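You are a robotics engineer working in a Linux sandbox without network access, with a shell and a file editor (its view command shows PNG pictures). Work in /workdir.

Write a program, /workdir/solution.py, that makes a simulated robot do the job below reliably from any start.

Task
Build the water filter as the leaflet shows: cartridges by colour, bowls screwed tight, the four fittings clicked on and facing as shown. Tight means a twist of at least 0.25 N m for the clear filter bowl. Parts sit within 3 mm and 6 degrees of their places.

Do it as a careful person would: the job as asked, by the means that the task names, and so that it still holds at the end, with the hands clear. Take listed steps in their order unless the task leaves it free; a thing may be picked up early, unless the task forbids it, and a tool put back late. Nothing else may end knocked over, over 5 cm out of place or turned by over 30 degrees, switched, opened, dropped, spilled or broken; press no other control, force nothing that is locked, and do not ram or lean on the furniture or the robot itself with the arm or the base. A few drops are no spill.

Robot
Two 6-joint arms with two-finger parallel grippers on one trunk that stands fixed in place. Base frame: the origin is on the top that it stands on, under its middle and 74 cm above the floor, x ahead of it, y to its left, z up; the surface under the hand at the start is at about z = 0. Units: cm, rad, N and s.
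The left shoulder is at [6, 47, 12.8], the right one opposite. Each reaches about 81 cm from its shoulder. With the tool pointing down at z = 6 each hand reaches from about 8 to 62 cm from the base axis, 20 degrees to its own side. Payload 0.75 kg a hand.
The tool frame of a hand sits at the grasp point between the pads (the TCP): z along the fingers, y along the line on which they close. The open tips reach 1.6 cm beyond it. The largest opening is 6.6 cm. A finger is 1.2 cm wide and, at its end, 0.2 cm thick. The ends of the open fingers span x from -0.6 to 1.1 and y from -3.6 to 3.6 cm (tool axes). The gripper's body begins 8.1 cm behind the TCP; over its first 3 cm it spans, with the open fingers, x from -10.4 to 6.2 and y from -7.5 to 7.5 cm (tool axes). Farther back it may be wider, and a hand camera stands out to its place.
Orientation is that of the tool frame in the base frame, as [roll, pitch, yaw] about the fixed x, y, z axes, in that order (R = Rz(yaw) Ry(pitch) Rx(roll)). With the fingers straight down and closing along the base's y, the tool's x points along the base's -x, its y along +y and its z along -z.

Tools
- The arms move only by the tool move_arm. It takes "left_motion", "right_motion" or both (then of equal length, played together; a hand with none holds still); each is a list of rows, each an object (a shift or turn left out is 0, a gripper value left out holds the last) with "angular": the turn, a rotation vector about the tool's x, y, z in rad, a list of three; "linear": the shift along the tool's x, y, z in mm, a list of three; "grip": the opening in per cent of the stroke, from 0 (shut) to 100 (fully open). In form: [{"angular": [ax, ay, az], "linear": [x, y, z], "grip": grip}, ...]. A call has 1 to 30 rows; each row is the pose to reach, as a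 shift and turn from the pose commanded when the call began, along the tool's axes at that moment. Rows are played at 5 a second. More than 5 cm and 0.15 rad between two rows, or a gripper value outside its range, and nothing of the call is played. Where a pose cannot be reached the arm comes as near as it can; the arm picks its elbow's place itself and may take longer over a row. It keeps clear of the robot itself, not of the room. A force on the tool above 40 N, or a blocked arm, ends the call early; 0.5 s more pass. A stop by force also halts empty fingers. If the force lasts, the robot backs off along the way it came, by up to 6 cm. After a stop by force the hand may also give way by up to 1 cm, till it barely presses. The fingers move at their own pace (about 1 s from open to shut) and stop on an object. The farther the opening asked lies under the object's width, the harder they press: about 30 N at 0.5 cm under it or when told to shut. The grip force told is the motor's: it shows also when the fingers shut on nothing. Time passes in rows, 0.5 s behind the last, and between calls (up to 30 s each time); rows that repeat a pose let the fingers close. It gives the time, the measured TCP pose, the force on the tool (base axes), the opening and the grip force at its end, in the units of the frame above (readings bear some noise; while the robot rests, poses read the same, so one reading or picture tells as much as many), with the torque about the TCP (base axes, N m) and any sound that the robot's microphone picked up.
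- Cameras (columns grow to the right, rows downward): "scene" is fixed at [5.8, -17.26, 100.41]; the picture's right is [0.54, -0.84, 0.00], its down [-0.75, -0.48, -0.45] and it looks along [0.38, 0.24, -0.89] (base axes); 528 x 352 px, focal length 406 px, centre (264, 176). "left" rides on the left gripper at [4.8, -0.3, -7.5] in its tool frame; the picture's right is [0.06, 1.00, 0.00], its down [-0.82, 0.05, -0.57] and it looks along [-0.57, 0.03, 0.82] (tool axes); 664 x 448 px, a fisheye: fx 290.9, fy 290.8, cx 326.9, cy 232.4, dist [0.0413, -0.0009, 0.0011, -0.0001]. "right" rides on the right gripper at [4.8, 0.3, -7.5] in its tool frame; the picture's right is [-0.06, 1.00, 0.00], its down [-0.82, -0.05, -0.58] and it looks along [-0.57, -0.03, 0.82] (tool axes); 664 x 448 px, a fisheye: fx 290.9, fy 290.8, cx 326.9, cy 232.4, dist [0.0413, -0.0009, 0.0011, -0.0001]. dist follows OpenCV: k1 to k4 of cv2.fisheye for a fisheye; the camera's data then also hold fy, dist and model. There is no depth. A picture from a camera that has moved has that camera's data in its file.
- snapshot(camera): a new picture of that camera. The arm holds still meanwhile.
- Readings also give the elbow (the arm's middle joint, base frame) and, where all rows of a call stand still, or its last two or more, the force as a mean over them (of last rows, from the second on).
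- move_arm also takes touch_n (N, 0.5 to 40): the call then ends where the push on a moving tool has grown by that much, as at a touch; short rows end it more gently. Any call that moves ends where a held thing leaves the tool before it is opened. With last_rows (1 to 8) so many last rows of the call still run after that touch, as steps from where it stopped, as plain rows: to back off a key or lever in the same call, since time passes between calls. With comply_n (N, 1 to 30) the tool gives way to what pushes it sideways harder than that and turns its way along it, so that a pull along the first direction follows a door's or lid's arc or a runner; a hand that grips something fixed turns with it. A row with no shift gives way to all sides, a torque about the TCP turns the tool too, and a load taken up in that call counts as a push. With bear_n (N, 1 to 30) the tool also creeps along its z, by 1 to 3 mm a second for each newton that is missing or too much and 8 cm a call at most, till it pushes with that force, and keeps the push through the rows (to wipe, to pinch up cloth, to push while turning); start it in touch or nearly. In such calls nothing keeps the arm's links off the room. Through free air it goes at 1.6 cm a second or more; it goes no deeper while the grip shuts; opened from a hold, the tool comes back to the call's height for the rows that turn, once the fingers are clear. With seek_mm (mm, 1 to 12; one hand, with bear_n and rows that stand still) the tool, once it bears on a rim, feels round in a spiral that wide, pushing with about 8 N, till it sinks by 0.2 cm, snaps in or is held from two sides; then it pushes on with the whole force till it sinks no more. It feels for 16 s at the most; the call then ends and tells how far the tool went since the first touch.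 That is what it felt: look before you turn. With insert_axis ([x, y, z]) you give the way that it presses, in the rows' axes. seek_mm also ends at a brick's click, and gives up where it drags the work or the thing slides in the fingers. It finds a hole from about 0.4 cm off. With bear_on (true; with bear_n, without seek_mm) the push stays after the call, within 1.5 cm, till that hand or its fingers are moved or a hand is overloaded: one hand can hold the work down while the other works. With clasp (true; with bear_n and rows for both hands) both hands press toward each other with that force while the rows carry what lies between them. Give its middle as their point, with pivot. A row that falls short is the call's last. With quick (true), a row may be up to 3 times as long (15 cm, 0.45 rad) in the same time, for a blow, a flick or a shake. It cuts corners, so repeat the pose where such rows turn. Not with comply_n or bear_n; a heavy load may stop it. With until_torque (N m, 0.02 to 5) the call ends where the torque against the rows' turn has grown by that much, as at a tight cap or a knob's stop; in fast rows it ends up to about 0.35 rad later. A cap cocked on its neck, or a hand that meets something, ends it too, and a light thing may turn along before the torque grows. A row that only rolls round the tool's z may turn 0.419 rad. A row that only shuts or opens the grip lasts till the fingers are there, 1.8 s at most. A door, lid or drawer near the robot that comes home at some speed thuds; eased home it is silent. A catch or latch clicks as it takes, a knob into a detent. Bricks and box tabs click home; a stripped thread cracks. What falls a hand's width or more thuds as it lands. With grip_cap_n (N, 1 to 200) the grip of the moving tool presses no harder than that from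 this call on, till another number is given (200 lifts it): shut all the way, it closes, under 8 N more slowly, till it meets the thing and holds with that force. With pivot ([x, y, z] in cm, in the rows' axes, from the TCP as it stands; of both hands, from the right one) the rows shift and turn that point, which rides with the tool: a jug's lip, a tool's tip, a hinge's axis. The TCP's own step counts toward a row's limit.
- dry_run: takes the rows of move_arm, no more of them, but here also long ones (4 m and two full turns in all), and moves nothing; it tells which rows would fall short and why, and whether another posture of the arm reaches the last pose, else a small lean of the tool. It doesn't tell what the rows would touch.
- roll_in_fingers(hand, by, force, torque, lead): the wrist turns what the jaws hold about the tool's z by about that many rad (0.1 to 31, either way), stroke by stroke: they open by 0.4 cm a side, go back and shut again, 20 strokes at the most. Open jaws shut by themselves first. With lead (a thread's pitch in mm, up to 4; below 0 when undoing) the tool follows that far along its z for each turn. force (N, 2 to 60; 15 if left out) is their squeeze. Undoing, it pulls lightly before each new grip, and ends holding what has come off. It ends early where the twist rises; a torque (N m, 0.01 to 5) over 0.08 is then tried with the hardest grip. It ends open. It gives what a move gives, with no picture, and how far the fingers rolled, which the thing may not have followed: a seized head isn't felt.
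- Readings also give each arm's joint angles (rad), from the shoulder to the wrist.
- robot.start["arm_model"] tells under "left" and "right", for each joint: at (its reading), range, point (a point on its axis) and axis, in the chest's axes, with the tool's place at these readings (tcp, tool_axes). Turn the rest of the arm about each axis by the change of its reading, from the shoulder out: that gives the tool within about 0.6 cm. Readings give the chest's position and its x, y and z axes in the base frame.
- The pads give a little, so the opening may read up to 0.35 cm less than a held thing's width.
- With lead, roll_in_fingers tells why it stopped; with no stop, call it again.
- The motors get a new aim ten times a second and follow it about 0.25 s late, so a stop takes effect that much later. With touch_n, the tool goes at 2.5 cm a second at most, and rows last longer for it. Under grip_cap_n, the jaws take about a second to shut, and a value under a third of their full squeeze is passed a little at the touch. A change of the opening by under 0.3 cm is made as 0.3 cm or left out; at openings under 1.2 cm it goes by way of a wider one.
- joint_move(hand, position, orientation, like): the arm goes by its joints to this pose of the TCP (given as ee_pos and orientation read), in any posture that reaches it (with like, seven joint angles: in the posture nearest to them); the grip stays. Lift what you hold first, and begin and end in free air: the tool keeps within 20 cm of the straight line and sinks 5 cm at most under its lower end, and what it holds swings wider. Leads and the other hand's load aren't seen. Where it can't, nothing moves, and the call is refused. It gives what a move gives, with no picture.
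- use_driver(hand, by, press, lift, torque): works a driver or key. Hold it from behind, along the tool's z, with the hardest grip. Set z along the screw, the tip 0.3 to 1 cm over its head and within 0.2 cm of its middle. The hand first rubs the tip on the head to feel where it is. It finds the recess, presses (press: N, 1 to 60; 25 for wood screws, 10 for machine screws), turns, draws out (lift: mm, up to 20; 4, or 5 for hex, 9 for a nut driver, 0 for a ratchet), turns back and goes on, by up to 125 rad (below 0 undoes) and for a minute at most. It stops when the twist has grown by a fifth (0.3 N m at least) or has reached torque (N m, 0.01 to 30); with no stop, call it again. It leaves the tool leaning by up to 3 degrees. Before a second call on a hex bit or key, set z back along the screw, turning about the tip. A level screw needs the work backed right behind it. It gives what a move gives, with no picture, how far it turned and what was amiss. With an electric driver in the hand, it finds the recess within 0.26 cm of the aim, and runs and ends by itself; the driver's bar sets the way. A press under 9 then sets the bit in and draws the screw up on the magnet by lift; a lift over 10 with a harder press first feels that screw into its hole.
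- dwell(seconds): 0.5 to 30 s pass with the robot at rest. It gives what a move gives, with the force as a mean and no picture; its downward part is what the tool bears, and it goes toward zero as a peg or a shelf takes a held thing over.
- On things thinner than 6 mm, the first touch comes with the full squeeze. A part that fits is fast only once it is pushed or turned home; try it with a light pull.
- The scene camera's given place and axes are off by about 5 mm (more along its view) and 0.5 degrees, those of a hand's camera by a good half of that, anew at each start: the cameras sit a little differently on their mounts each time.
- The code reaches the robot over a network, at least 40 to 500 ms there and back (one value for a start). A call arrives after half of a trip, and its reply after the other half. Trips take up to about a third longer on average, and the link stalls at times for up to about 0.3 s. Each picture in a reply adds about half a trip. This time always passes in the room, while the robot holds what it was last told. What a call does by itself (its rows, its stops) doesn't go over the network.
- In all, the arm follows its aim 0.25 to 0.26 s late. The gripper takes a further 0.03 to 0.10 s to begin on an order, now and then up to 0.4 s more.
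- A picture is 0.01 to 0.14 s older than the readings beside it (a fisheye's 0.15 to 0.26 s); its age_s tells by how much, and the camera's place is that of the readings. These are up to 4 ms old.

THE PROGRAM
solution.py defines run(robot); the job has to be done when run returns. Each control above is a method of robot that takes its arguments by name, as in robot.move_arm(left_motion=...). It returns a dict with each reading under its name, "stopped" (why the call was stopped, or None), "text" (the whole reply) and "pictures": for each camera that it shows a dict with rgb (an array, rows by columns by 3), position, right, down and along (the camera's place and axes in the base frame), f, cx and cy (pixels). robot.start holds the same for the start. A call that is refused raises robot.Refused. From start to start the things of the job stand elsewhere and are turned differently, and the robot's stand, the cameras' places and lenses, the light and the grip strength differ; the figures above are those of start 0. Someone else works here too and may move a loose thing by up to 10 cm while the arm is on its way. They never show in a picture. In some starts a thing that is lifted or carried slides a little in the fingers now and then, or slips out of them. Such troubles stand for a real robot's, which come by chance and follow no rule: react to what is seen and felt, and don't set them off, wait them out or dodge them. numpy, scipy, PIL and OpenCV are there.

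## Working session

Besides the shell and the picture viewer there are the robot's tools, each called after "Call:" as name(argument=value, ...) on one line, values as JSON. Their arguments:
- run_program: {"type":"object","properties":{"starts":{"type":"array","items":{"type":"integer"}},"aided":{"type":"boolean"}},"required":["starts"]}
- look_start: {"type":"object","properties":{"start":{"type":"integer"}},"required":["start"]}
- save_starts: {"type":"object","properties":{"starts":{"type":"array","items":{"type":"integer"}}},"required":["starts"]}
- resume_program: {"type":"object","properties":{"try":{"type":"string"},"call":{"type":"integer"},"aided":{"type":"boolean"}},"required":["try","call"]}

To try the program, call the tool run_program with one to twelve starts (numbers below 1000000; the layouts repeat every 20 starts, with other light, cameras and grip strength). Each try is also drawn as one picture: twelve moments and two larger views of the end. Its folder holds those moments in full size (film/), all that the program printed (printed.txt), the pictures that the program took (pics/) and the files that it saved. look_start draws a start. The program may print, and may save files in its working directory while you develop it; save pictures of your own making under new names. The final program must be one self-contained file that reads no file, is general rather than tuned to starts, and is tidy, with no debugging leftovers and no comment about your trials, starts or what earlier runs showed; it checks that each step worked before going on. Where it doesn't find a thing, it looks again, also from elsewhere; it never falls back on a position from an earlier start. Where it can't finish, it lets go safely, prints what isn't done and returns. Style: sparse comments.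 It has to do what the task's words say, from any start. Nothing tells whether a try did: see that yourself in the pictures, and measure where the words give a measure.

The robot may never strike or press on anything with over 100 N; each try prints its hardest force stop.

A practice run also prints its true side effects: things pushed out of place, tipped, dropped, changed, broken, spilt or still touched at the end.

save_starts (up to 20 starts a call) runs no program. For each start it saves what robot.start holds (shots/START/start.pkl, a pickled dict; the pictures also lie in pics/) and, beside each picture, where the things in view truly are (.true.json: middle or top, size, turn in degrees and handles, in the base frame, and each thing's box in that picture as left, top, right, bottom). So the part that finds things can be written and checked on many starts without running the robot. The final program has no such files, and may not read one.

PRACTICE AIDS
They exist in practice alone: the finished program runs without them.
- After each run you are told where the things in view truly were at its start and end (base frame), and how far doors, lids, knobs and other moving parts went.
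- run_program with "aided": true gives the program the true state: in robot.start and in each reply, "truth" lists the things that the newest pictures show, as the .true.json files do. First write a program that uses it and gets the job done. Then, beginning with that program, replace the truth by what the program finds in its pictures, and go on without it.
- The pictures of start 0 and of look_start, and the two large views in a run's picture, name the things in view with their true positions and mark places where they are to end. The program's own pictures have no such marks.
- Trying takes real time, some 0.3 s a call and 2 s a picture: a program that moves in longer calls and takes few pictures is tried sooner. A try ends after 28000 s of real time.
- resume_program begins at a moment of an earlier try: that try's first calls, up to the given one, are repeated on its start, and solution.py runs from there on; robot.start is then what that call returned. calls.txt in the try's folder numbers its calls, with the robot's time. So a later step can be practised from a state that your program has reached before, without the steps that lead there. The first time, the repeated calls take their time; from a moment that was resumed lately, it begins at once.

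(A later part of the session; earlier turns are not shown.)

```bash
cd /workdir && cat src/f_bench.py src/g_job.py
```

```text
KIT = {RING: 3, PLUG: 3, CARTRIDGES['yellow']: 1, CARTRIDGES['green']: 1, LEVER: 1, BOWL: 3,
       CARTRIDGES['dark']: 1, GAUGE: 1, ELBOW: 1, SPOUT: 1}

# What pictures teach of each arm: its joints' offsets, the place of its root, the place of its camera,
# and an error that holds only near one pose. Then the base's x, y and yaw.
ARM_SPREAD = np.r_[0.02, 0.012, 0.01, 0.05, 0.035, 0.05, np.repeat([0.5, 0.008, 0.3, 0.006, 0.04, 0.0025], 3)]
SPREAD = np.r_[ARM_SPREAD, ARM_SPREAD, 2.0, 2.0, 0.06]
CREEP, SHOVE = np.array([0.015, 0.015, 0.0004]), np.array([1.2, 1.2, 0.1])  # how the base may have moved
STANDING = np.array([0.5, 0.5, 0.2, 0.008, 0.008, 0.1])
LIKELY = np.array([0.5, 0.5, 0.3, 0.03, 0.03, 0.1])
FALLEN = np.array([0.5, 0.5, 0.5, 0.15, 0.15, 0.2])


class Thing:
    """A part: loose at `pose` in the robot's frame, or fitted at `seat` in the base's."""

    def __init__(self, kind, pose, spread):
        self.kind, self.seat, self.lost, self.fast = kind, None, False, False
        self.tries = []  # the poses from which a hand has gone for it in vain
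        self.place(pose, spread)

    def place(self, pose, spread=0.4 * STANDING):
        self.pose, self.doubt = pose, np.diag(spread ** 2)

    def middle(self):
        return carry(self.pose, self.kind.middle)


def merit(fit):
    return fit.share ** 2 * np.sqrt(fit.count)


def posts_of(posts, T):
    """Upright cylinders round a part that stands or lies at T: x, y, top, radius."""
    slant = np.sqrt(max(0, 1 - T[2, 2] ** 2))
    return np.vstack([np.c_[carry(T, np.c_[posts[:, :2], share * posts[:, 3]]) + slant * posts[:, 2:3] * Z, posts[:, 2]]
                      for share in ((1,) if T[2, 2] > 0.98 else (0.15, 0.5, 0.85))])


def aside(points, posts):
    return np.sqrt((points[..., :1] - posts[:, 0]) ** 2 + (points[..., 1:2] - posts[:, 1]) ** 2) - posts[:, 3]


class Bench:
    """Keeps track of what stands where."""

    def __init__(self, robot):
        self.robot, self.things, self.stands = robot, [], np.zeros((0, 4))
        self.x, self.doubt, self.landmarks = np.zeros(len(SPREAD)), np.diag(SPREAD ** 2), list(BASE.pieces)
        self.left, self.right = self.arms = [Arm(robot, side, self.x[self.share(side)]) for side in ('left', 'right')]

    def share(self, side):
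        first = len(ARM_SPREAD) * (side == 'right')
        return slice(first, first + len(ARM_SPREAD))

    def base(self, x=None):
        x = self.x if x is None else x
        return upright((x[-3], x[-2], MAT), x[-1])

    def fix(self, thing, seat):
        """Counts a part as fitted; the opaque ones help to keep the base in sight."""
        thing.seat = seat
        if thing.kind in (*CARTRIDGES.values(), PLUG):
            self.landmarks += [Solid(carry(seat, p.points), p.colour, p.weight) for p in thing.kind.pieces]

    def standing(self, skip=None):
        """The base and the parts that aren't in a hand, with their poses."""
        base, away = self.base(), (skip, self.left.held, self.right.held)
        return [(BASE, base)] + [(t.kind, t.pose if t.seat is None else base @ t.seat)
                                 for t in self.things if t not in away and not t.lost]

    def posts(self, skip=None):
        robot = [(0, 0, 100, 5)] + [(*arm.chain.shoulder[:2], 20, 11.2) for arm in self.arms]
        return np.vstack(robot + [posts_of(kind.posts, T) for kind, T in self.standing(skip)])

    def room(self, points, posts):
        """How far each point is from the things that stand about."""
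        beside, above = aside(points, posts), points[..., 2:] - posts[:, 2]
        return np.where((beside > 0) & (above > 0), np.hypot(beside, above), np.maximum(beside, above)).min(-1)

    def floor(self, points, posts):
        """The height of what lies under each point."""
        return np.where(aside(points, posts) < 0.1, posts[:, 2], MAT).max(-1, initial=MAT)

    def scene(self, view, standing, camera=None):
        """The fingers, what they hold and things that stand about, in the frame of a hand's camera."""
        arm = view.arm
        back = inv(arm.camera(view.q) if camera is None else camera)
        held = [(arm.held.kind.pieces, inv(arm.mount) @ arm.hold)] if arm.held else []
        return [(view.fingers, inv(arm.mount))] + [(kind.pieces, back @ T) for kind, T in standing] + held

    def track(self, view):
        """Improves what is known of the arm and of the base's place; tells whether the base was seen."""
        arm, mine = view.arm, self.share(view.arm.side)
        here, keep = arm.camera(view.q)[:3, 3], np.ones(len(self.x))
        keep[mine][18:], arm.looked_from = np.exp(-0.1 - norm(here - arm.looked_from) / 8), here
        self.x *= keep
        self.doubt = keep[:, None] * self.doubt * keep + np.diag((1 - keep ** 2) * SPREAD ** 2)
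        others = self.standing()[1:]

        def sight(x):
            return inv(arm.camera(view.q, x[mine])) @ self.base(x)

        guess = sight(self.x)
        J = np.array([gap(guess, sight(self.x + 1e-4 * d)) for d in np.eye(len(self.x))]).T / 1e-4
        best = None
        for moved in (CREEP, SHOVE):
            doubt = self.doubt + np.diag(np.r_[np.zeros(len(self.x) - 3), moved ** 2])
            root = np.linalg.cholesky(J @ doubt @ J.T)
            fit = Fit(view, self.landmarks, lambda z: twist(root @ z, guess[:3, 3]) @ guess, 6,
                      lambda T: self.scene(view, others, self.base() @ inv(T)))
            if best is None or fit.share > max(best[0].share + 0.15, 0.7) and fit.count > 60:
                best = fit, doubt, doubt @ J.T @ np.linalg.inv(root).T
            if fit.share > 0.75 or fit.edges.weight.sum() < 50:
                break
        fit, self.doubt, gain = best
        seen = fit.share > 0.6 and fit.count > 15
        if seen:
            self.x += gain @ fit.x
            self.doubt = self.doubt - gain @ (np.eye(6) - fit.cov) @ gain.T
        return seen

    def measure(self, view, thing, pose, doubt):
        """Fits a part near a pose. The fit holds the pose that it found, and the doubt that is left."""
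        back, others = inv(view.arm.camera(view.q)), self.scene(view, self.standing(thing))
        root, middle = np.linalg.cholesky(doubt), carry(pose, thing.kind.middle)
        fit = Fit(view, thing.kind.pieces, lambda x: back @ twist(root @ x, middle) @ pose, 6, lambda T: others)
        fit.pose, fit.doubt = twist(root @ fit.x, middle) @ pose, root @ fit.cov @ root.T
        return fit

    def see(self, view, thing, slack, poses=None):
        """Looks for a part where it was, or at the best of some poses; tells whether it is there."""
        doubt = thing.doubt + np.diag(np.r_[slack, slack, 0.08, 0.004, 0.004, 0.01] ** 2)
        fit = max((self.measure(view, thing, pose, doubt) for pose in poses or [thing.pose]), key=lambda f: f.share * f.count)
        seen = fit.share > thing.kind.clarity and fit.count > 20
        if seen:
            thing.pose, thing.doubt = fit.pose, fit.doubt
        return seen

    def see_held(self, view):
        """Measures how the part sits in the fingers; tells whether it was seen."""
        arm = view.arm
        pieces, others = arm.grasp.pieces or arm.held.kind.pieces, self.scene(view, self.standing())[:-1]
        fits = []
        for spread in (0.25, 0.8):
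            play = spread * arm.grasp.play
            fit = Fit(view, pieces, lambda x: inv(arm.mount) @ twist(x * play) @ arm.hold, 6, lambda T: others)
            fits.append((fit.share - 0.1 * len(fits), fit.count, twist(fit.x * play) @ arm.hold))
            if fit.share > 0.7 and fit.count > 15:
                break
        share, count, hold = max(fits, key=lambda f: f[0])
        seen = share > 0.5 and count > 15
        if seen:
            arm.hold = hold
        return seen

    def search(self, view, thing, cells, spread):
        """The best fits of a part in the cells of a level grid, leaving out those on other parts."""
        kind, camera = thing.kind, view.arm.camera(view.q)
        taken = np.array([carry(T, k.middle) for k, T in self.standing(thing)])

        def vacant(pose):
            return np.linalg.norm(taken - carry(pose, kind.middle), axis=1).min() > 1.8

        found = scan(view, camera, kind.pieces, cells, 5.0, self.scene(view, [])[:1])
        poses = [pose for score, pose in found[:40] if score > 0.25 and vacant(pose)]
        fits = [self.measure(view, thing, pose, np.diag(spread ** 2)) for pose in poses[:8]]
        return sorted((f for f in fits if f.share > kind.clarity + 0.11 and f.count > 25 and vacant(f.pose)), key=merit, reverse=True)

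    def grid(self, middle, radius):
        """Spots on the mat and on the base round a point."""
        spots = np.array([[x, y, 0] for x in range(-35, 36, 5) for y in range(-35, 36, 5)], float)
        spots = spots[np.linalg.norm(spots, axis=1) < radius] + [*middle[:2], MAT]
        local = np.abs(carry(inv(self.base()), spots))
        return spots + SLAB * Z * ((local[:, :1] < 6.4) & (local[:, 1:2] < 13.8))

    def missing(self, kind):
        return KIT[kind] - sum(t.kind is kind for t in self.things)

    def collect(self, views):
        """Looks all over some pictures for the parts of the kit that haven't been found; the clearest sightings count."""
        for kind in filter(self.missing, KIT):
            fits = []
            for view in views:
                spots = self.grid(view.arm.camera(view.q)[:3, 3], 33) * [1, 1, 0] + MAT * Z
                cells = [upright(p, self.x[-1]) @ kind.rest for p in spots[self.room(spots, self.posts()) > -1.5]]
                fits += self.search(view, Thing(kind, frame(), STANDING), cells, STANDING)
            for fit in sorted(fits, key=merit, reverse=True):
                if self.missing(kind) and self.room(fit.pose[None, :3, 3], self.posts())[0] > 1.2:
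                    self.things.append(Thing(kind, fit.pose, 0.5 * STANDING))
                    stand = posts_of(kind.stand, upright((*fit.pose[:2, 3], MAT), self.x[-1]))
                    self.stands = np.vstack([self.stands, stand])
HIGH = 17.5


def pose(p, heading=0.0, lean=0.0):
    return frame(p, pointing(np.radians(heading), np.radians(lean)))


class Scout(Bench):
    """Moves the hands about and finds the things."""

    def park(self, arm):
        goal = pose((24, 36 * arm.sign, 25), -20 * arm.sign)
        if norm(gap(arm.hand(), goal)[:3]) > 4:
            self.travel(arm, goal)

    def make_way(self, arm):
        self.park(self.right if arm is self.left else self.left)

    def lowest(self, arm, hand):
        """The lowest point of the hand and its load."""
        low = min(hand[2, 3] - 1.7, carry(hand, HOUSING)[:, 2].min())
        return min(low, arm.held.kind.heights(hand @ arm.hold)[0] - 0.3) if arm.held else low

    def within_reach(self, arm, hand):
        """The pose, drawn toward the shoulder or away from it as far as it has to be."""
        wrist = arm.chain.wrist(hand)
        out = norm(wrist[:2])
        return frame(unit(wrist * [1, 1, 0]) * (np.clip(out, 14, np.sqrt(59.5 ** 2 - wrist[2] ** 2)) - out)) @ hand

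    def over(self, arm, hand, level):
        """The pose, raised till the hand and its load are above a level."""
        return self.within_reach(arm, raised(hand, max(0, level - self.lowest(arm, hand))))

    def climb(self, arm, level):
        if self.lowest(arm, arm.hand()) < level - 0.5:
            arm.move(self.over(arm, arm.hand(), level))

    def travel(self, arm, goal):
        """Goes to a pose over the top of all that stands in between."""
        way = gap(arm.hand(), goal)
        passed = carry_each(np.array([arm.hand(), *arm.swing(goal)]), np.array([0 * Z, -10 * Z]))[..., :2]
        tops = [kind.heights(T)[1] for kind, T in self.standing() if lengths(passed - T[:2, 3]).min() < (18 if kind is BASE else 11)]
        unknown = not self.things or any(thing.lost and thing is not arm.held for thing in self.things)
        level = HIGH - 1.7 if unknown else max(tops, default=MAT) + 2.0
        if norm(way[:2]) < 1.5 and norm(way[3:]) < 0.2:
            level = MAT
        self.climb(arm, level)
        arm.regain()
        above = self.over(arm, goal, level)
        descent = line(above, goal) if above[2, 3] > goal[2, 3] else []
        if not arm.follow([self.over(arm, hand, level - 0.5) for hand in arm.swing(above)] + descent):
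            raise Trouble(f'the {arm.side} arm was stopped on its way')

    def look(self, arm, hand=None):
        """Takes a picture, from a pose if one is given, and keeps track of the base with it."""
        if hand is not None:
            self.travel(arm, self.within_reach(arm, hand))
        view = arm.look()
        view.tracked = self.track(view)
        return view

    def visit(self, arm, x, y, z, heading, lean):
        """Looks from a pose that is given for the left hand, relative to the base."""
        view = self.look(arm, self.base() @ pose((x, y * arm.sign, z), heading * arm.sign, lean))
        arm.find_fingers(view)
        return view

    def find_base(self):
        view = View(self.robot.snapshot(camera='scene')['pictures']['scene'])
        cells = [upright((x, y, MAT), yaw) for x in range(15, 66, 10) for y in range(-30, 31, 10) for yaw in np.linspace(-0.6, 0.6, 13)]
        for _, guess in scan(view, view.read, BASE.pieces, cells, 10, [])[:4]:
            self.x[-3:] = *guess[:2, 3], turn_of(guess[:3, :3])[2]
            if self.visit(self.left, -1, 8, 18, 0, 0).tracked:
                return
        raise Trouble('the base was not found')

    def calibrate(self, arm):
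        places = ((-1, 8, 18, 0, 0), (2, 6, 17, -50, 5), (2, -2, 17, -55, 35), (-2, 8, 17, -95, 15), (-9, 4, 17, 20, 20))
        for _ in range(2):
            if sum(self.visit(arm, *place).tracked for place in places) > 3 and arm.mount_share:
                return
        raise Trouble(f'the {arm.side} camera could not be calibrated')

    def prepare(self):
        for arm in self.arms:
            self.park(arm)
        self.find_base()
        for places in (((-11, 4, 18, 0, 0), (-11, 24, 18, 0, 0), (1, 26, 18, 0, 0)),
                       ((-8, 10, 16, -40, 0), (-4, 20, 16, -40, 0), (-7, 32, 16, 30, 0), (-14, 22, 16, 20, 10))):
            views = []
            for arm in self.arms:
                if not self.things:
                    self.calibrate(arm)
                views += [self.visit(arm, *place) for place in places]
                self.park(arm)
            self.collect(views)
            if not any(map(self.missing, KIT)):
                return

    def sightings(self, view, thing, poses, spot):
        """Fits of a part that was lost: at the given poses, else anywhere round a spot and however it may lie."""
        kind, spots = thing.kind, self.grid(spot, 13)
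        fits = [self.measure(view, thing, T, np.diag(LIKELY ** 2)) for T in poses]
        yield from sorted((f for f in fits if f.share > kind.clarity + 0.15 and f.count > 25), key=lambda f: -f.share)[:1]
        fits = self.search(view, thing, [upright(p, self.x[-1]) @ kind.rest for p in spots], STANDING)[:1]
        fits += self.search(view, thing, [kind.laid(R, p) for p in spots for R in kind.falls()], FALLEN)[:2]
        yield from sorted(fits, key=lambda f: -f.share)

    def refind(self, thing, poses):
        """Looks round the place where a part was last seen, and then at it from another side."""
        last, poses = thing.middle(), [thing.pose, *poses]
        for x, y, heading in ((0, 0, 0), (0, 0, 50), (-9, 0, 0), (0, 12, 0), (0, -12, 0), (7, 0, -30),
                              (-10, 14, 0), (-10, -14, 0), (0, 26, 0), (0, -26, 0), (-20, 0, 0)):
            spot = np.r_[last[:2] + (x, y), HIGH]
            arm = min(self.arms, key=lambda a: norm(a.chain.shoulder - spot) + 0.3 * norm(a.hand()[:3, 3] - spot))
            self.make_way(arm)
            arm.width = STROKE
            for fit in self.sightings(self.look(arm, pose(spot, -heading * arm.sign)), thing, poses, spot):
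                thing.pose, thing.doubt = fit.pose, fit.doubt
                turned = heading_of(arm.hand()) - np.copysign(60, arm.sign * arm.q[5])
                if self.see(self.look(arm, pose(np.r_[thing.middle()[:2], HIGH], turned)), thing, 0.15):
                    thing.lost = False
                    return
        raise Trouble(f'the {thing.kind.name} was not found again')
```

```bash
cd /workdir && cat src/d_chain.py src/e_arm.py
```

```text
JOINTS = [0, 1, 3, 4, 5, 6]
UPPER_ARM, FOREARM, HAND, CRANK = 30.6, 30.0, 20.0, 0.197
ARM_SCALE = np.array([1, 1, 1, 20, 20, 20])


class Chain:
    """The geometry of one arm."""

    def __init__(self, start, side):
        model = start['arm_model'][side]
        chest = frame(start['chest position'], Rotation.from_matrix(np.transpose(start['chest axes'])).as_matrix())
        self.at, self.range = np.array(model['at'])[JOINTS], np.array(model['range'])[JOINTS]
        self.point = carry(chest, np.array(model['point'])[JOINTS])
        self.axis = unit(np.array(model['axis'])[JOINTS] @ chest[:3, :3].T)
        self.tool = chest @ frame(model['tcp'], Rotation.from_matrix(np.transpose(model['tool_axes'])).as_matrix())
        self.shoulder, self.sign = self.point[1], 1 if side == 'left' else -1

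    def links(self, q):
        R, t, points, axes = np.eye(3), np.zeros(3), [], []
        for axis, point, angle in zip(self.axis, self.point, q - self.at):
            points.append(R @ point + t)
            axes.append(R @ axis)
            R = R @ turn(axis * angle)
            t = points[-1] - R @ point
        return frame(t, R) @ self.tool, np.array(points), np.array(axes)

    def pose(self, q):
        return self.links(q)[0]

    def jacobian(self, q):
        T, points, axes = self.links(q)
        return T, np.vstack([np.cross(axes, T[:3, 3] - points).T, axes.T])

    def solve(self, goal, q):
        """The joint angles near q that come closest to a pose, and by how much they miss it."""
        for _ in range(60):
            T, J = self.jacobian(q)
            miss, J = ARM_SCALE * gap(T, goal), ARM_SCALE[:, None] * J
            if norm(miss) < 1e-3:
                break
            step = np.linalg.solve(J.T @ J + 0.2 * np.eye(6), J.T @ miss)
            q = np.clip(q + step * min(1, 0.4 / np.abs(step).max()), *self.range.T)
        return q, norm(miss)

    def wrist(self, hands):
        return hands[..., :3, 3] - HAND * hands[..., :3, 2] - self.shoulder

    def posture(self, hands):
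        """About the joint angles for poses, with the elbow up and the wrist bent down."""
        x, y, z = np.moveaxis(self.wrist(hands), -1, 0)
        bend = np.arccos(np.clip((x ** 2 + y ** 2 + z ** 2 - UPPER_ARM ** 2 - FOREARM ** 2) / (2 * UPPER_ARM * FOREARM), -1, 0.95))
        pitch = np.arctan2(np.hypot(x, y), z) + np.arctan2(UPPER_ARM * np.sin(bend), FOREARM + UPPER_ARM * np.cos(bend))
        across = unit(np.stack([-y, x, 0 * z], -1))
        along = np.sin(pitch)[..., None] * np.cross(across, Z) + np.cos(pitch)[..., None] * Z
        R = np.moveaxis(np.stack([np.cross(across, along), across, along], -2) @ hands[..., :3, :3], (-2, -1), (0, 1))
        rolls = -self.sign * np.arctan2([y, R[1, 2], R[2, 1]], [x, R[0, 2], -R[2, 0]])
        return np.stack([rolls[0], pitch - bend - CRANK, bend + CRANK, rolls[1], np.arccos(np.clip(R[2, 2], -1, 1)), rolls[2]], -1)

    def supple(self, hands):
        """Whether poses leave the joints some play."""
        q = self.posture(hands)
        return np.all((q > self.range[:, 0] + 0.15) & (q < self.range[:, 1] - 0.15), -1) & (np.abs(q[..., 3]) < 2) & (q[..., 4] > 0.3)

    def load(self, q):
        """About what the arm's weight asks of the shoulder and the elbow, in N m."""
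        T, p, axes = self.links(q)
        middles = np.array([0.25 * p[1] + 0.75 * p[2], (p[2] + p[4]) / 2, 0.55 * p[4] + 0.45 * T[:3, 3]])
        return np.array([np.sum(np.cross(middles[k - 1:] - p[k], -0.077 * Z) @ axes[k]) for k in (1, 2)])
MAT = 1.0

# Joint friction: how far each joint trails its aim, and the least step worth breaking it loose for.
TRAIL = np.array([2.2, 5.0, 6.5, 2.5, 5.5, 3.5]) * 1e-3
LEAST = np.array([0.6, 1.0, 1.0, 1.5, 1.5, 3.0]) * 1e-3
STIFFNESS = np.array([300, 240, 350, 80, 130, 80]) * 100  # N cm per rad


class Trouble(Exception):
    """A step didn't go as it should."""


class Refused(Trouble):
    """The robot would not make a move."""


def sounds(reply):
    return reply.get('text', '').partition('heard:')[2].partition('\n')[0]


def eased(rows):
    """Shares of a way that begin and end gently."""
    shares = np.linspace(0, 1, int(1.25 * rows) + 2)[1:]
    return shares - 0.08 * np.sin(2 * np.pi * shares)


def line(start, goal, step=2.0):
    way = gap(start, goal)
    return [twist(way * share, start[:3, 3]) @ start for share in eased(max(norm(way[:3]) / step, norm(way[3:]) / 0.09))]


class Arm:
    """One arm. Poses of its hand are those of the real fingers, not of the readings."""

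    def __init__(self, robot, side, errors):
        self.robot, self.side, self.chain = robot, side, Chain(robot.start, side)
        self.sign, self.x, self.snapped = self.chain.sign, errors, False
        self.take(robot.start)
        self.aim, self.aim_known = self.q, False
        self.bias = np.zeros((2, 6))
        self.told_mount = inv(self.chain.pose(self.q)) @ View(robot.start['pictures'][side]).read
        self.mount, self.mount_share = self.told_mount, 0
        self.width, self.held, self.grasp, self.hold = STROKE, None, None, None
        self.looked_from = np.zeros(3)

    def take(self, reply):
        def read(name):
            return np.array(reply[f'{self.side}_{name}'], float)

        tool = frame(read('ee_pos'), Rotation.from_euler('xyz', read('orientation')).as_matrix())
        self.q = self.chain.solve(tool, read('joint angles')[JOINTS])[0]
        self.opening, self.force, self.torque = float(read('opening')), read('wrist_force'), read('torque')
        self.reply, self.stopped = reply, reply.get('stopped') or ''
        self.snapped |= 'snap' in sounds(reply)

    def camera(self, q, x=None):
        x = self.x if x is None else x
        return twist(x[6:12], self.chain.shoulder) @ self.chain.pose(q + x[:6]) @ self.told_mount @ twist(x[12:18] + x[18:])

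    def hand(self, q=None):
        return self.camera(self.q if q is None else q) @ inv(self.mount)

    def joints(self, hand, q):
        """The readings at which the hand has a pose, and by how much that is out of reach."""
        x = self.x
        tool = inv(twist(x[6:12], self.chain.shoulder)) @ hand @ self.mount @ inv(self.told_mount @ twist(x[12:18] + x[18:]))
        true, miss = self.chain.solve(tool, q + x[:6])
        return true - x[:6], miss

    def lag(self, q, way):
        """Where the joints come to rest, relative to their aims, after moving in the given ways."""
        load = self.chain.load(q)[0]
        middle, trail = self.bias.mean(0), TRAIL + (self.bias[0] - self.bias[1]) / 2
        middle[1:3] += 3.1e-3 * load + 3e-3, 6e-3
        trail[1] += 2.05e-3 * abs(load)
        return middle - way * trail

    def call(self, control, **how):
        """Runs a control that leaves the motors' aim unknown."""
        try:
            self.take(getattr(self.robot, control)(**how))
        except self.robot.Refused as refusal:
            raise Refused(f'a move was refused ({refusal})')
        self.aim, self.aim_known = self.q - self.lag(self.q, 0), False
        if self.held and ('left the tool' in self.stopped or self.opening < min(self.grasp.width - 0.45, 0.7 * self.grasp.width)):
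            thing = self.let_go()
            raise Trouble(f'the {thing.kind.name} left the fingers')
        return self.reply

    def let_go(self):
        thing, self.held = self.held, None
        thing.place(self.hand() @ self.hold)
        return thing

    def send(self, aims, **how):
        """Plays joint aims; tells whether all were played."""
        poses = [self.chain.pose(self.aim)]
        for aim in aims:
            last, step = poses[-1], gap(poses[-1], self.chain.pose(aim))
            parts = int(max(norm(step[:3]) / 4.8, norm(step[3:]) / 0.145)) + 1
            poses += [twist(step * (k + 1) / parts, last[:3, 3]) @ last for k in range(parts)]
        for first in range(0, len(poses) - 1, 30):
            steps = [inv(poses[first]) @ T for T in poses[first + 1:first + 31]]
            rows = [{'linear': (10 * T[:3, 3]).tolist(), 'angular': turn_of(T[:3, :3]).tolist(),
                     'grip': 100 * self.width / STROKE} for T in steps]
            known = self.aim_known
            reply = self.call('move_arm', **{self.side + '_motion': rows}, **how)
            if reply['stopped'] or 'out of reach' in reply['text'] or 'bear_n' in how:
                return False
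            self.aim, self.aim_known = aims[-1], known
        return True

    def jump(self, aim):
        """In free air: sets the motors' aim outright."""
        T = self.chain.pose(aim)
        try:
            self.call('joint_move', hand=self.side, position=T[:3, 3].tolist(), like=np.insert(aim, 2, 0).tolist(),
                      orientation=Rotation.from_matrix(T[:3, :3]).as_euler('xyz').tolist())
        except Refused:
            self.send([aim] * 2)
        else:
            self.aim, self.aim_known = aim, True
        if self.stopped:
            self.aim, self.aim_known = self.q - self.lag(self.q, 0), False
            raise Trouble(f'the {self.side} hand met something')

    def learn(self, goal, way, gain):
        off = gain * np.clip(self.q - goal, -0.012, 0.012) * (np.abs(way) == 1)
        self.bias += off * np.array([1 - 0.5 * way, 1 + 0.5 * way])

    def course(self, hands):
        """The aims that lead the hand through poses against the joints' friction; where and how the joints arrive."""
        q, way, aims = self.q, np.zeros(6), []
        for hand in hands:
            goal, miss = self.joints(hand, q)
            if miss > 0.5:
                raise Trouble(f'the {self.side} arm cannot reach {hand[:3, 3].round()}')
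            way, q = np.clip(way + (goal - q) / (2 * LEAST), -1, 1), goal
            aims.append(q - self.lag(q, way))
        return aims, q, way

    def follow(self, hands, free=True, **how):
        aims, q, way = self.course(hands)
        done = self.send(aims + aims[-1:] * 2 + [q - self.lag(q, 0)], **how)
        if done and free:
            self.learn(q, way, 0.1)
        return done

    def give(self, q, force, torque=0.0):
        """How far the joints yield when the hand pushes straight down and twists about the upright."""
        return self.chain.jacobian(q)[1].T @ np.r_[-force * Z, 100 * torque * Z] / STIFFNESS

    def press(self, goal, force):
        """Pushes straight down toward a pose, up to a force, and eases off again."""
        start = self.hand()
        shares = np.linspace(0, 1, 9)[1:]
        aims, q, _ = self.course([twist(gap(start, goal) * s, start[:3, 3]) @ start for s in shares])
        give, rest = self.give(q, force), q - self.lag(q, 0)
        rising = [aim + s * give for aim, s in zip(aims, shares)]
        return self.send(rising + rising[-1:] * 3 + [rest + give / 2, rest])

    def move(self, goal, step=2.0, **how):
        return self.follow(line(self.hand(), goal, step), **how)

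    def swing(self, goal):
        """Poses on the way to a goal along which the joints turn evenly."""
        way = self.joints(goal, self.chain.posture(goal))[0] - self.q
        rows = max(norm(gap(self.hand(), goal)[:3]) / 2, np.abs(way).max() / 0.09)
        return [self.hand(self.q + share * way) for share in eased(rows)]

    def settle(self, goal, within, point=(0, 0, 0), tries=4):
        """In free air: nudges the hand till a point that rides with it is where the goal puts it."""
        for nudges in range(tries + 1):
            hand = self.hand()
            off = carry(goal, point) - carry(hand, point)
            close = norm(off[:2]) < within * (1 + nudges / 4) and abs(off[2]) < 0.1 + within + 0.04 * nudges
            there = close and norm(gap(hand, goal)[3:]) < 0.02
            if there or nudges == tries:
                break
            q = self.joints(goal, self.q)[0]
            way = np.sign(q - self.q) * (np.abs(q - self.q) > LEAST)
            self.jump(q - self.lag(q, way))
            self.learn(q, way, 0.2)
        if nudges:
            self.jump(self.q - self.lag(self.q, 0))
        return there

    def regain(self):
        if not self.aim_known:
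            self.jump(self.aim)

    def relax(self):
        self.send([self.q - self.lag(self.q, 0)] * 2)

    def grip(self, width, force=200):
        self.width = float(np.clip(width, 0, STROKE))
        self.send([self.aim] * 3, grip_cap_n=force)

    def look(self):
        reply = self.robot.snapshot(camera=self.side)
        view = View(reply['pictures'][self.side])
        self.snapped |= 'snap' in sounds(reply)
        self.q = view.q = self.chain.solve(view.read @ inv(self.told_mount), self.q)[0]
        view.arm, view.fingers = self, fingers(self.opening)
        return view

    def find_fingers(self, view):
        """Measures where the camera sits on the hand."""
        spread = np.array([0.3, 0.3, 0.35, 0.005, 0.005, 0.005])
        fit = Fit(view, view.fingers, lambda x: twist(x * spread) @ inv(self.told_mount), 6, lambda T: [])
        if fit.share > max(self.mount_share, 0.8):
            self.mount, self.mount_share = inv(fit.place(fit.x)), fit.share
```

```bash
cd /workdir && cat src/h_hands.py src/i_job.py
```

```text
SPINS = [upright((0, 0, 0), np.radians(a)) for a in range(-180, 180, 15)]
Take = namedtuple('Take', 'cost arm grip on lift goal')


def both(points, opening):
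    """Points of one finger, on both."""
    return np.vstack([(points + Y * opening / 2) * [1, side, 1] for side in (1, -1)])


def easiest(takes, *ends):
    """Of some takes, the one that leads most easily to one of the ends; it gets that end's goal."""
    options = [(take.cost + end[way].cost, take, end[way]) for end in ends for way, take in takes.items() if way in end]
    if options:
        cost, take, end = min(options, key=lambda option: option[0])
        return take._replace(cost=cost, goal=end.goal @ end.on @ inv(take.on))


class Hands(Scout):
    """Takes parts up and carries them. A take has the hand `on` its part, and the part's `goal` in the base's frame."""

    def strain(self, arm, hands, opening, rise, posts):
        """How awkward it is to have the hand at some poses and to lift it from there."""
        wrist = arm.chain.wrist(hands)
        far, near = np.maximum(lengths(wrist), lengths(wrist + Z * rise)), lengths(wrist[..., :2])
        lifted = raised(hands, np.maximum(rise, HIGH - hands[..., 2, 3]))
        easy = (far < 59) & (near > 14) & arm.chain.supple(hands) & arm.chain.supple(lifted)
        points = carry_each(hands[easy], np.vstack([both(SHANK, opening), both(SHANK, max(0, opening - 1.8)), HOUSING]))
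        room = np.zeros(np.shape(easy))
        behind = 15 - carry(inv(self.base()), points)[..., 0]
        room[easy] = np.min([self.room(points, posts), points[..., 2] - MAT, behind], axis=(0, -1))
        far_out, close_in, tight = np.maximum(0, [far - 53, 24 - near, 1.8 - room])
        return np.where(room > 0.2, far_out ** 2 / 5 + close_in / 3 + 2 * tight ** 2 + 10 * np.abs(hands[..., 2, 1]), np.inf)

    def takes(self, thing, goal, seated=False):
        """The best take of a part at a pose for each arm, grip and lean, and for each side where its sides differ."""
        kind, posts, best = thing.kind, self.posts(thing), {}
        under, low = np.vstack([posts, self.stands]), 1.9 * (seated and kind is RING)
        under = under[aside(carry(self.base() @ goal, kind.middle), under) < 10]
        for rank, grip in enumerate(kind.grips):
            hands = raised(self.base(), low) @ goal @ grip.poses
            steep = np.nonzero((hands[:, 2, 2] < -0.47) & (np.abs(hands[:, 2, 1]) < 0.45) & (grip.seating | (not seated)))[0]
            hands = hands[steep]
            tips = carry_each(hands, np.vstack([both(TIP, grip.opening), both(TIP, grip.width)]))
            lifts = np.max(self.floor(tips, under) + 0.02 - tips[..., 2], axis=-1, initial=0) * (not seated)
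            hands = raised(hands, lifts)
            costs = 6 * rank + 6 * lifts + np.abs(175 - tilt_of(hands)) / 20 + np.abs(heading_of(hands)) / (60 if seated else 30)
            costs += sum(7 * np.exp(-np.sum(((hands - tried) * [1.6, 1.6, 1.6, 0.4]) ** 2, axis=(1, 2))) for tried in thing.tries)
            for arm in self.arms:
                strains = self.strain(arm, hands, grip.opening, kind.mouth + 0.8 - low if seated else 4, posts)
                for k, cost, lift in zip(steep, costs + strains, lifts):
                    way = arm, grip, grip.ways[k, 1], grip.ways[k, 0] * kind.faces
                    if lift < grip.dip - 0.12 and cost < (best[way].cost if way in best else np.inf):
                        best[way] = Take(cost, arm, grip, grip.poses[k], lift, goal)
        return best

    def rests(self, thing, seat):
        """Where a part can be put down on its way, and what that costs. The spout stands only on its pin."""
        kind, base, posts = thing.kind, self.base(), np.vstack([self.posts(thing), self.stands])
        for strip in range(-28, 29, 8):
            spots = np.array([[x, y + strip, 0] for x in np.arange(-14, 5, 0.5) for y in np.arange(-4, 4, 0.5)])
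            spot = spots[np.argmax(np.minimum(self.room(carry(base, spots), posts), 4.6) - 0.01 * np.abs(spots[:, 0] + 10))]
            for rest in (kind.laid(R, spot) for R in kind.falls()):
                room = self.room(carry(base @ rest, kind.points[::3]) * [1, 1, 0] + MAT * Z, posts).min()
                if room > 0.3:
                    yield rest, 4 + 2 * max(0, 1.2 - room) + tilt_of(rest) / 30
        yield from ((seat @ spin, 6) for spin in SPINS if kind is SPOUT and abs(heading_of(spin)) < 125)

    def plan(self, thing, seat):
        """The first take on the easiest way to a seat. That way may lead over rests; its last carry counts threefold."""
        takes, seatings = self.takes(thing, inv(self.base()) @ thing.pose), self.takes(thing, seat, seated=True)

        def onward(takes, stops):
            direct = easiest(takes, seatings)
            options = direct and direct._replace(cost=3 * direct.cost), easiest(takes, stops)
            return min(filter(None, options), key=lambda take: take.cost, default=None)

        stops, best = {}, onward(takes, {})
        if best and best.cost < (21 if thing.kind is BOWL or tilt_of(thing.pose) > 30 else 42):
            return best
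        rests = [(self.takes(thing, rest), cost) for rest, cost in self.rests(thing, seat)]
        for there, cost in 3 * rests:
            then = onward(there, stops)
            for way, take in there.items() if then else ():
                if way not in stops or take.cost + cost + then.cost < stops[way].cost:
                    stops[way] = take._replace(cost=take.cost + cost + then.cost)
        return onward(takes, stops)

    def pick(self, thing, take):
        arm, grip, kind = take.arm, take.grip, thing.kind

        def goal(height):
            return raised(thing.pose @ take.on, take.lift + height)

        over = kind.heights(thing.pose)[1] + 2.6 - goal(0)[2, 3]
        thing.tries.append(goal(0))
        self.make_way(arm)
        arm.width = grip.opening
        self.travel(arm, goal(over))
        for height, slack in ((over, 0.8), (0.45, 0.25)):
            if height < over:
                arm.move(goal(height), step=0.8)
            if not self.see(self.look(arm), thing, slack):
                raise Trouble(f'the {kind.name} is not where it was')
            arm.settle(goal(height), 0.2, tries=2)
        arm.settle(goal(0), 0.08, 1.0 * Z)
        arm.grip(0, kind.squeeze)
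        if abs(arm.opening - grip.width + 0.1) > min(0.45, 0.5 * grip.width):
            raise Trouble(f'the fingers missed the {kind.name}')
        hold = inv(arm.hand()) @ thing.pose
        point, axis = carry(hold, grip.point), hold[:3, 2]
        centring = twist(np.r_[0, -grip.wall - point[1], 0, axis[1] * np.cross(Y, axis)], point)
        arm.held, arm.grasp, arm.hold = thing, grip, centring @ hold
        arm.move(raised(arm.hand(), 2.5), step=0.8)
        self.watch(arm, needed=True)
        thing.tries.pop()

    def watch(self, arm, needed=False):
        """Looks at the base and at the part in the hand."""
        if not self.see_held(self.look(arm)) and needed and not self.see_held(self.look(arm)):
            raise Trouble(f'the {arm.held.kind.name} is not seen in the hand')

    def offset(self, arm, goal):
        """How far the held part is from a goal."""
        return (inv(self.base()) @ arm.hand() @ arm.hold - goal)[:3, 3]

    def centred(self, arm, goal, height):
        """The hand's pose that holds its part straight over a goal."""
        return raised(self.base() @ goal, height) @ inv(arm.hold)

    def align(self, arm, goal, height, within):
        """Brings the held part over its goal by sight."""
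        for patience in (1, 1, 1.5, 2, 2.5, 3):
            self.watch(arm, needed=True)
            if self.strain(arm, self.centred(arm, goal, height), arm.grasp.width, 0, self.posts()) == np.inf:
                raise Trouble(f'the {arm.held.kind.name} has slid too far in the fingers')
            off = self.offset(arm, goal) - height * Z
            close = norm(off[:2]) < 0.25 and abs(off[2]) < 0.5
            if arm.settle(self.centred(arm, goal, height), patience * within, arm.hold[:3, 3]) and close:
                return
        raise Trouble(f'the {arm.held.kind.name} would not line up')

    def set_down(self, arm, goal):
        """Stands the held part on the mat or on its holder."""
        for height, move in ((5.5, self.travel), (1.6, Arm.move)):
            move(arm, self.centred(arm, goal, height))
            self.watch(arm)
            arm.settle(self.centred(arm, goal, height), 0.08, arm.hold[:3, 3])
        arm.move(self.centred(arm, goal, 0.5), step=0.5, free=False)
        arm.press(self.centred(arm, goal, 0), 3)
        self.watch(arm)
        self.leave(arm, self.release(arm))

    def release(self, arm):
        thing = arm.let_go()
        arm.grip(arm.grasp.opening - 0.3)
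        return thing

    def leave(self, arm, thing):
        """Lifts the open hand off a part."""
        hand = arm.hand()
        arm.move(raised(hand, max(thing.kind.heights(thing.pose)[1] + 2.6 - hand[2, 3], 1)), step=0.8)

    def free_hands(self):
        """Puts back what is held, opens the fingers and lifts them clear."""
        for arm in self.arms:
            if arm.held:
                with suppress(Trouble):
                    self.set_down(arm, inv(self.base()) @ arm.held.pose)
            if arm.held:
                self.release(arm)
            if self.lowest(arm, arm.hand()) < HIGH - 2.2:
                arm.grip(arm.opening + 1.2)
                self.climb(arm, HIGH - 1.7)
SHIFTS = ((0, 0), (0, 0), (-0.2, 0), (0.2, 0), (0, 0.2), (0, -0.2), (-0.4, 0), (0.4, 0))
SEATED = np.array([0.15, 0.15, 0.3, 0.03, 0.03, 0.08])
TIGHT = 0.4


class Job(Hands):
    """Builds the filter."""

    def seatings(self, thing, seat):
        """The ways in which a part may sit on its seat; a ring may hang on the rim of its socket."""
        T = self.base() @ seat
        return [T] + [T @ frame(0.68 * Z, turn(0.26 * axis)) for axis in CIRCLE[:-1:6] if thing.kind is RING]

    def review(self, arm, thing, seat):
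        """Looks how a part that was let go sits on its seat, and takes the hand off it."""
        def seen():
            view = self.look(arm)
            thing.place(self.base() @ seat, SEATED)
            return self.see(view, thing, 0.05, self.seatings(thing, seat))

        near = thing.kind is not SPOUT and seen()
        self.leave(arm, thing)
        if not (near or seen()):
            raise Trouble(f'the {thing.kind.name} is not seen on its seat')

    def insert(self, arm, goal):
        """Pushes the held part onto its seat. Where it stops on the rim, it is tried again a little to one side."""
        kind = arm.held.kind
        for shift in SHIFTS:
            aim = frame((*shift, 0)) @ goal
            self.align(arm, aim, kind.mouth + 0.5, 0.05)
            arm.move(self.centred(arm, aim, kind.mouth - 0.6), step=0.4, free=False)
            if kind is PLUG or self.offset(arm, goal)[2] < kind.mouth - 0.3:
                self.watch(arm)
                for force in kind.pushes:
                    height = self.offset(arm, goal)[2] - (0.9 if force < 10 else 0.4)
                    arm.press(self.centred(arm, aim, max(0, height)), force)
                    self.watch(arm)
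                    if self.offset(arm, goal)[2] < 0.12 and force >= 20:
                        break
                if self.offset(arm, goal)[2] < 0.5:
                    return
            arm.move(self.centred(arm, aim, kind.mouth + 0.6), step=0.5, free=False)
        raise Trouble(f'the {kind.name} would not go on')

    def place(self, arm, goal):
        kind = arm.held.kind
        self.travel(arm, self.centred(arm, goal, kind.mouth + 1.3))
        if kind is RING:
            self.align(arm, goal, kind.mouth + 0.5, 0.05)
        elif kind is BOWL:
            self.align(arm, goal, kind.mouth + 0.3, 0.15)
            arm.move(self.centred(arm, goal, 2.1), step=1.0)
            self.align(arm, goal, 1.6, 0.05)
            for force in (2, 6):
                arm.press(self.centred(arm, goal, 0.5), force)
                self.watch(arm)
        else:
            self.insert(arm, goal)
        self.review(arm, self.release(arm), goal)

    def touch(self, thing, point, opening, yaw=0.0):
        """Brings fingertips over a point in the base's frame; gives the arm and its pose for a shift and turn at that point."""
        grip, posts, options = thing.kind.grips[0], self.posts(thing), []
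        for side, lean in grip.ways[grip.seating]:
            R, edge = pointing(np.radians(side), np.radians(lean)), np.clip(lean / 5 + 1, -1, 1)
            tip = np.array([0.45 + 0.35 * edge, 0, 1.51 + 0.04 * edge])
            on = frame(point - R @ tip, R)
            options += [(self.strain(arm, self.base() @ on, opening, 3, posts) + abs(side) / 60 + abs(lean - grip.leans[0]) / 10
                         + norm(gap(arm.hand(), self.base() @ on)[:3]) / 30, arm, tip, on) for arm in self.arms]
        cost, arm, tip, on = min(options, key=lambda option: option[0])
        if cost == np.inf:
            raise Trouble(f'no hand can press on the {thing.kind.name}')

        def touching(shift, yaw=yaw):
            return self.base() @ twist(np.r_[shift, 0, 0, yaw], point) @ on

        over = thing.kind.heights(thing.pose)[1] - MAT - point[2] + 1.2
        self.make_way(arm)
        arm.width = opening
        self.travel(arm, touching(over * Z))
        if thing.kind is SPOUT:
            self.look(arm)
            arm.settle(touching(over * Z), 0.15, tip, tries=2)
            arm.move(touching(0.9 * Z), step=0.8)
        self.look(arm)
        arm.settle(touching((0.45 if thing.kind is SPOUT else 0.9) * Z), 0.06, tip)
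        return arm, touching

    def push_ring(self, thing, seat):
        """Pushes the high side of a ring down and off the rim of its socket."""
        T = inv(self.base()) @ thing.pose
        out = -unit(T[:3, 2] * [1, 1, 0] + 0.1 * (T - seat)[:3, 3] * [1, 1, 0])
        high = carry(T, 2.62 * unit(out @ T[:3, :3] * [1, 1, 0]) + 0.48 * Z)
        arm, touching = self.touch(thing, high - 0.08 * out, 0)
        arm.press(touching(0.25 * out - 0.7 * Z), 4)
        arm.move(touching(0.25 * out + 1.0 * Z), step=0.5, free=False)
        arm.grip(3)
        self.review(arm, thing, seat)

    def push_home(self, thing, seat):
        """Pushes on a part with the fingertips. The spout is held lightly meanwhile, turned to face as it should."""
        kind, off = thing.kind, inv(self.base() @ seat) @ thing.pose
        height, opening = kind.pushed_at
        above = np.clip(off[2, 3], 0, 0.2) if kind is SPOUT else off[2, 3]
        arm, touching = self.touch(thing, carry(seat, (height + above) * Z), opening, np.radians(heading_of(off)) * (kind is SPOUT))
        if kind is SPOUT:
            arm.grip(1.4)
            arm.grip(0, 3)
            arm.move(touching(0.4 * Z, 0), free=False)
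        for force in (14, 22, 30):
            arm.press(touching(min(0.1 - above, 0) * Z, 0), force)
            if arm.snapped:
                break
        if kind is not SPOUT:
            arm.move(touching(0.9 * Z), step=0.5, free=False)
        arm.grip(kind.grips[0].opening)
        self.review(arm, thing, seat)

    def sweep(self, thing, seat):
        """The arm and lean that can turn a bowl on its socket farthest, and the headings between which they can."""
        grip, posts, options = BOWL.grips[0], self.posts(thing), []
        for arm, lean in product(self.arms, grip.leans):
            run = []
            for heading in range(-140, 141, 5):
                easy = self.strain(arm, self.base() @ seat @ grip.hand(heading, lean), STROKE, 1.0, posts) < 4.5
                run = run + [heading] if easy else []
                if len(run) > 6:
                    first, last = run[-1], run[-27:][0]
                    options.append((first - last - 1.5 * lean - abs(first + last) / 20, arm, lean, first, last))
        if not options:
            raise Trouble('no hand can turn the bowl')
        return max(options, key=lambda option: option[0])[1:]

    def stroke(self, arm, seat, degrees, step):
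        """Turns the gripped bowl clockwise about its axis; tells whether its twist stopped the hand."""
        start, axis = arm.hand(), carry(self.base() @ seat, (0, 0, 0))
        angles = np.linspace(0, -np.radians(degrees), int(degrees / step) + 2)[1:]
        aims, _, _ = arm.course([twist(np.r_[0, 0, 0, 0, 0, a], axis) @ start for a in angles])
        arm.send([aim + arm.give(aim, 5) for aim in aims + aims[-1:]], until_torque=TIGHT)
        return 'torque' in arm.stopped

    def screw(self, thing, seat):
        """Turns a bowl till it resists, and then once more, slowly and with a new grip."""
        arm, lean, first, last = self.sweep(thing, seat)

        def around(heading, height=0.3):
            return raised(self.base() @ seat, height) @ BOWL.grips[0].hand(heading, lean)

        self.make_way(arm)
        arm.width = STROKE
        self.travel(arm, self.within_reach(arm, around(first, 4.7)))
        self.look(arm)
        arm.settle(self.within_reach(arm, around(first, 4.7)), 0.15, tries=2)
        arm.move(around(first), step=0.8)
        idle, resists = 0.27, False
        for _ in range(int(1500 / (first - last)) + 3):
            arm.grip(0)
            if abs(arm.opening - 5.3) > 0.45:
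                raise Trouble('the fingers missed the bowl')
            slowly = resists
            resists = self.stroke(arm, seat, 10, 0.5 if slowly else 5) or arm.torque[2] > idle + 0.3
            tight = slowly and resists
            if not resists:
                idle = min(idle, arm.torque[2])
                resists = self.stroke(arm, seat, first - last - 10, 5)
            arm.relax()
            arm.grip(STROKE)
            if tight:
                break
            self.look(arm)
            arm.regain()
            now = heading_of(inv(self.base()) @ arm.hand())
            arm.follow([around(h) for h in np.linspace(now, first, int(abs(first - now) / 7) + 2)])
        self.review(arm, thing, seat)
        thing.fast = tight and (inv(self.base() @ seat) @ thing.pose)[2, 3] < 0.25

    def advance(self, thing, seat):
        """Does what a part needs next, going by how it lies; tells when it needs nothing more."""
        kind, off = thing.kind, inv(self.base() @ seat) @ thing.pose
        beside, height, tilt, turned = norm(off[:2, 3]), off[2, 3], tilt_of(off), abs(heading_of(off)) * kind.faces
        if kind.faces and beside < 0.8:
            thing.fast = self.left.snapped or self.right.snapped
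        if thing.fast or kind is not BOWL and not kind.faces and beside < 0.3 and abs(height) < 0.2 and tilt < 5:
            return True
        if kind is RING and beside < 0.9 and abs(height) < 1.8:
            self.push_ring(thing, seat)
        elif beside < 0.8 and abs(height) < (1.0 if kind is BOWL else kind.mouth - 0.4) and tilt < 10 and turned < (15 if kind is SPOUT else 2.7):
            (self.screw if kind is BOWL else self.push_home)(thing, seat)
        else:
            take = self.plan(thing, seat)
            if not take:
                raise Trouble(f'no hand can take the {kind.name} to its place')
            self.pick(thing, take)
            (self.place if norm(gap(take.goal, seat)[:3]) < 0.1 else self.set_down)(take.arm, take.goal)
        return False

    def fit(self, kind, seat):
        parts = [t for t in self.things if t.kind is kind and t.seat is None]
        if not parts:
            raise Trouble(f'no {kind.name} was found')
        thing = min(parts, key=lambda t: norm(t.pose[:2, 3] - self.base()[:2, 3]))
        self.left.snapped = self.right.snapped = False
        for _ in range(20):
            if thing.lost:
                self.free_hands()
                self.refind(thing, self.seatings(thing, seat))
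            try:
                if self.advance(thing, seat):
                    return self.fix(thing, seat)
            except Trouble as trouble:
                print(f'Trying again: {trouble}.')
                thing.lost = True
        raise Trouble(f'the {kind.name} could not be fitted')

    def to_do(self):
        return [step for step in STEPS if not any(thing.seat is step[1] for thing in self.things)]

    def finish(self):
        with suppress(Trouble):
            self.free_hands()
        for arm in self.arms:
            with suppress(Trouble):
                self.park(arm)
        for kind, _, place in self.to_do():
            print(f'Not done: the {kind.name} on {place}.')


def run(robot):
    job = Job(robot)
    try:
        job.prepare()
        for kind, seat, _ in job.to_do():
            job.fit(kind, seat)
    except Trouble as trouble:
        print(f'Stopped: {trouble}.')
    job.finish()
```

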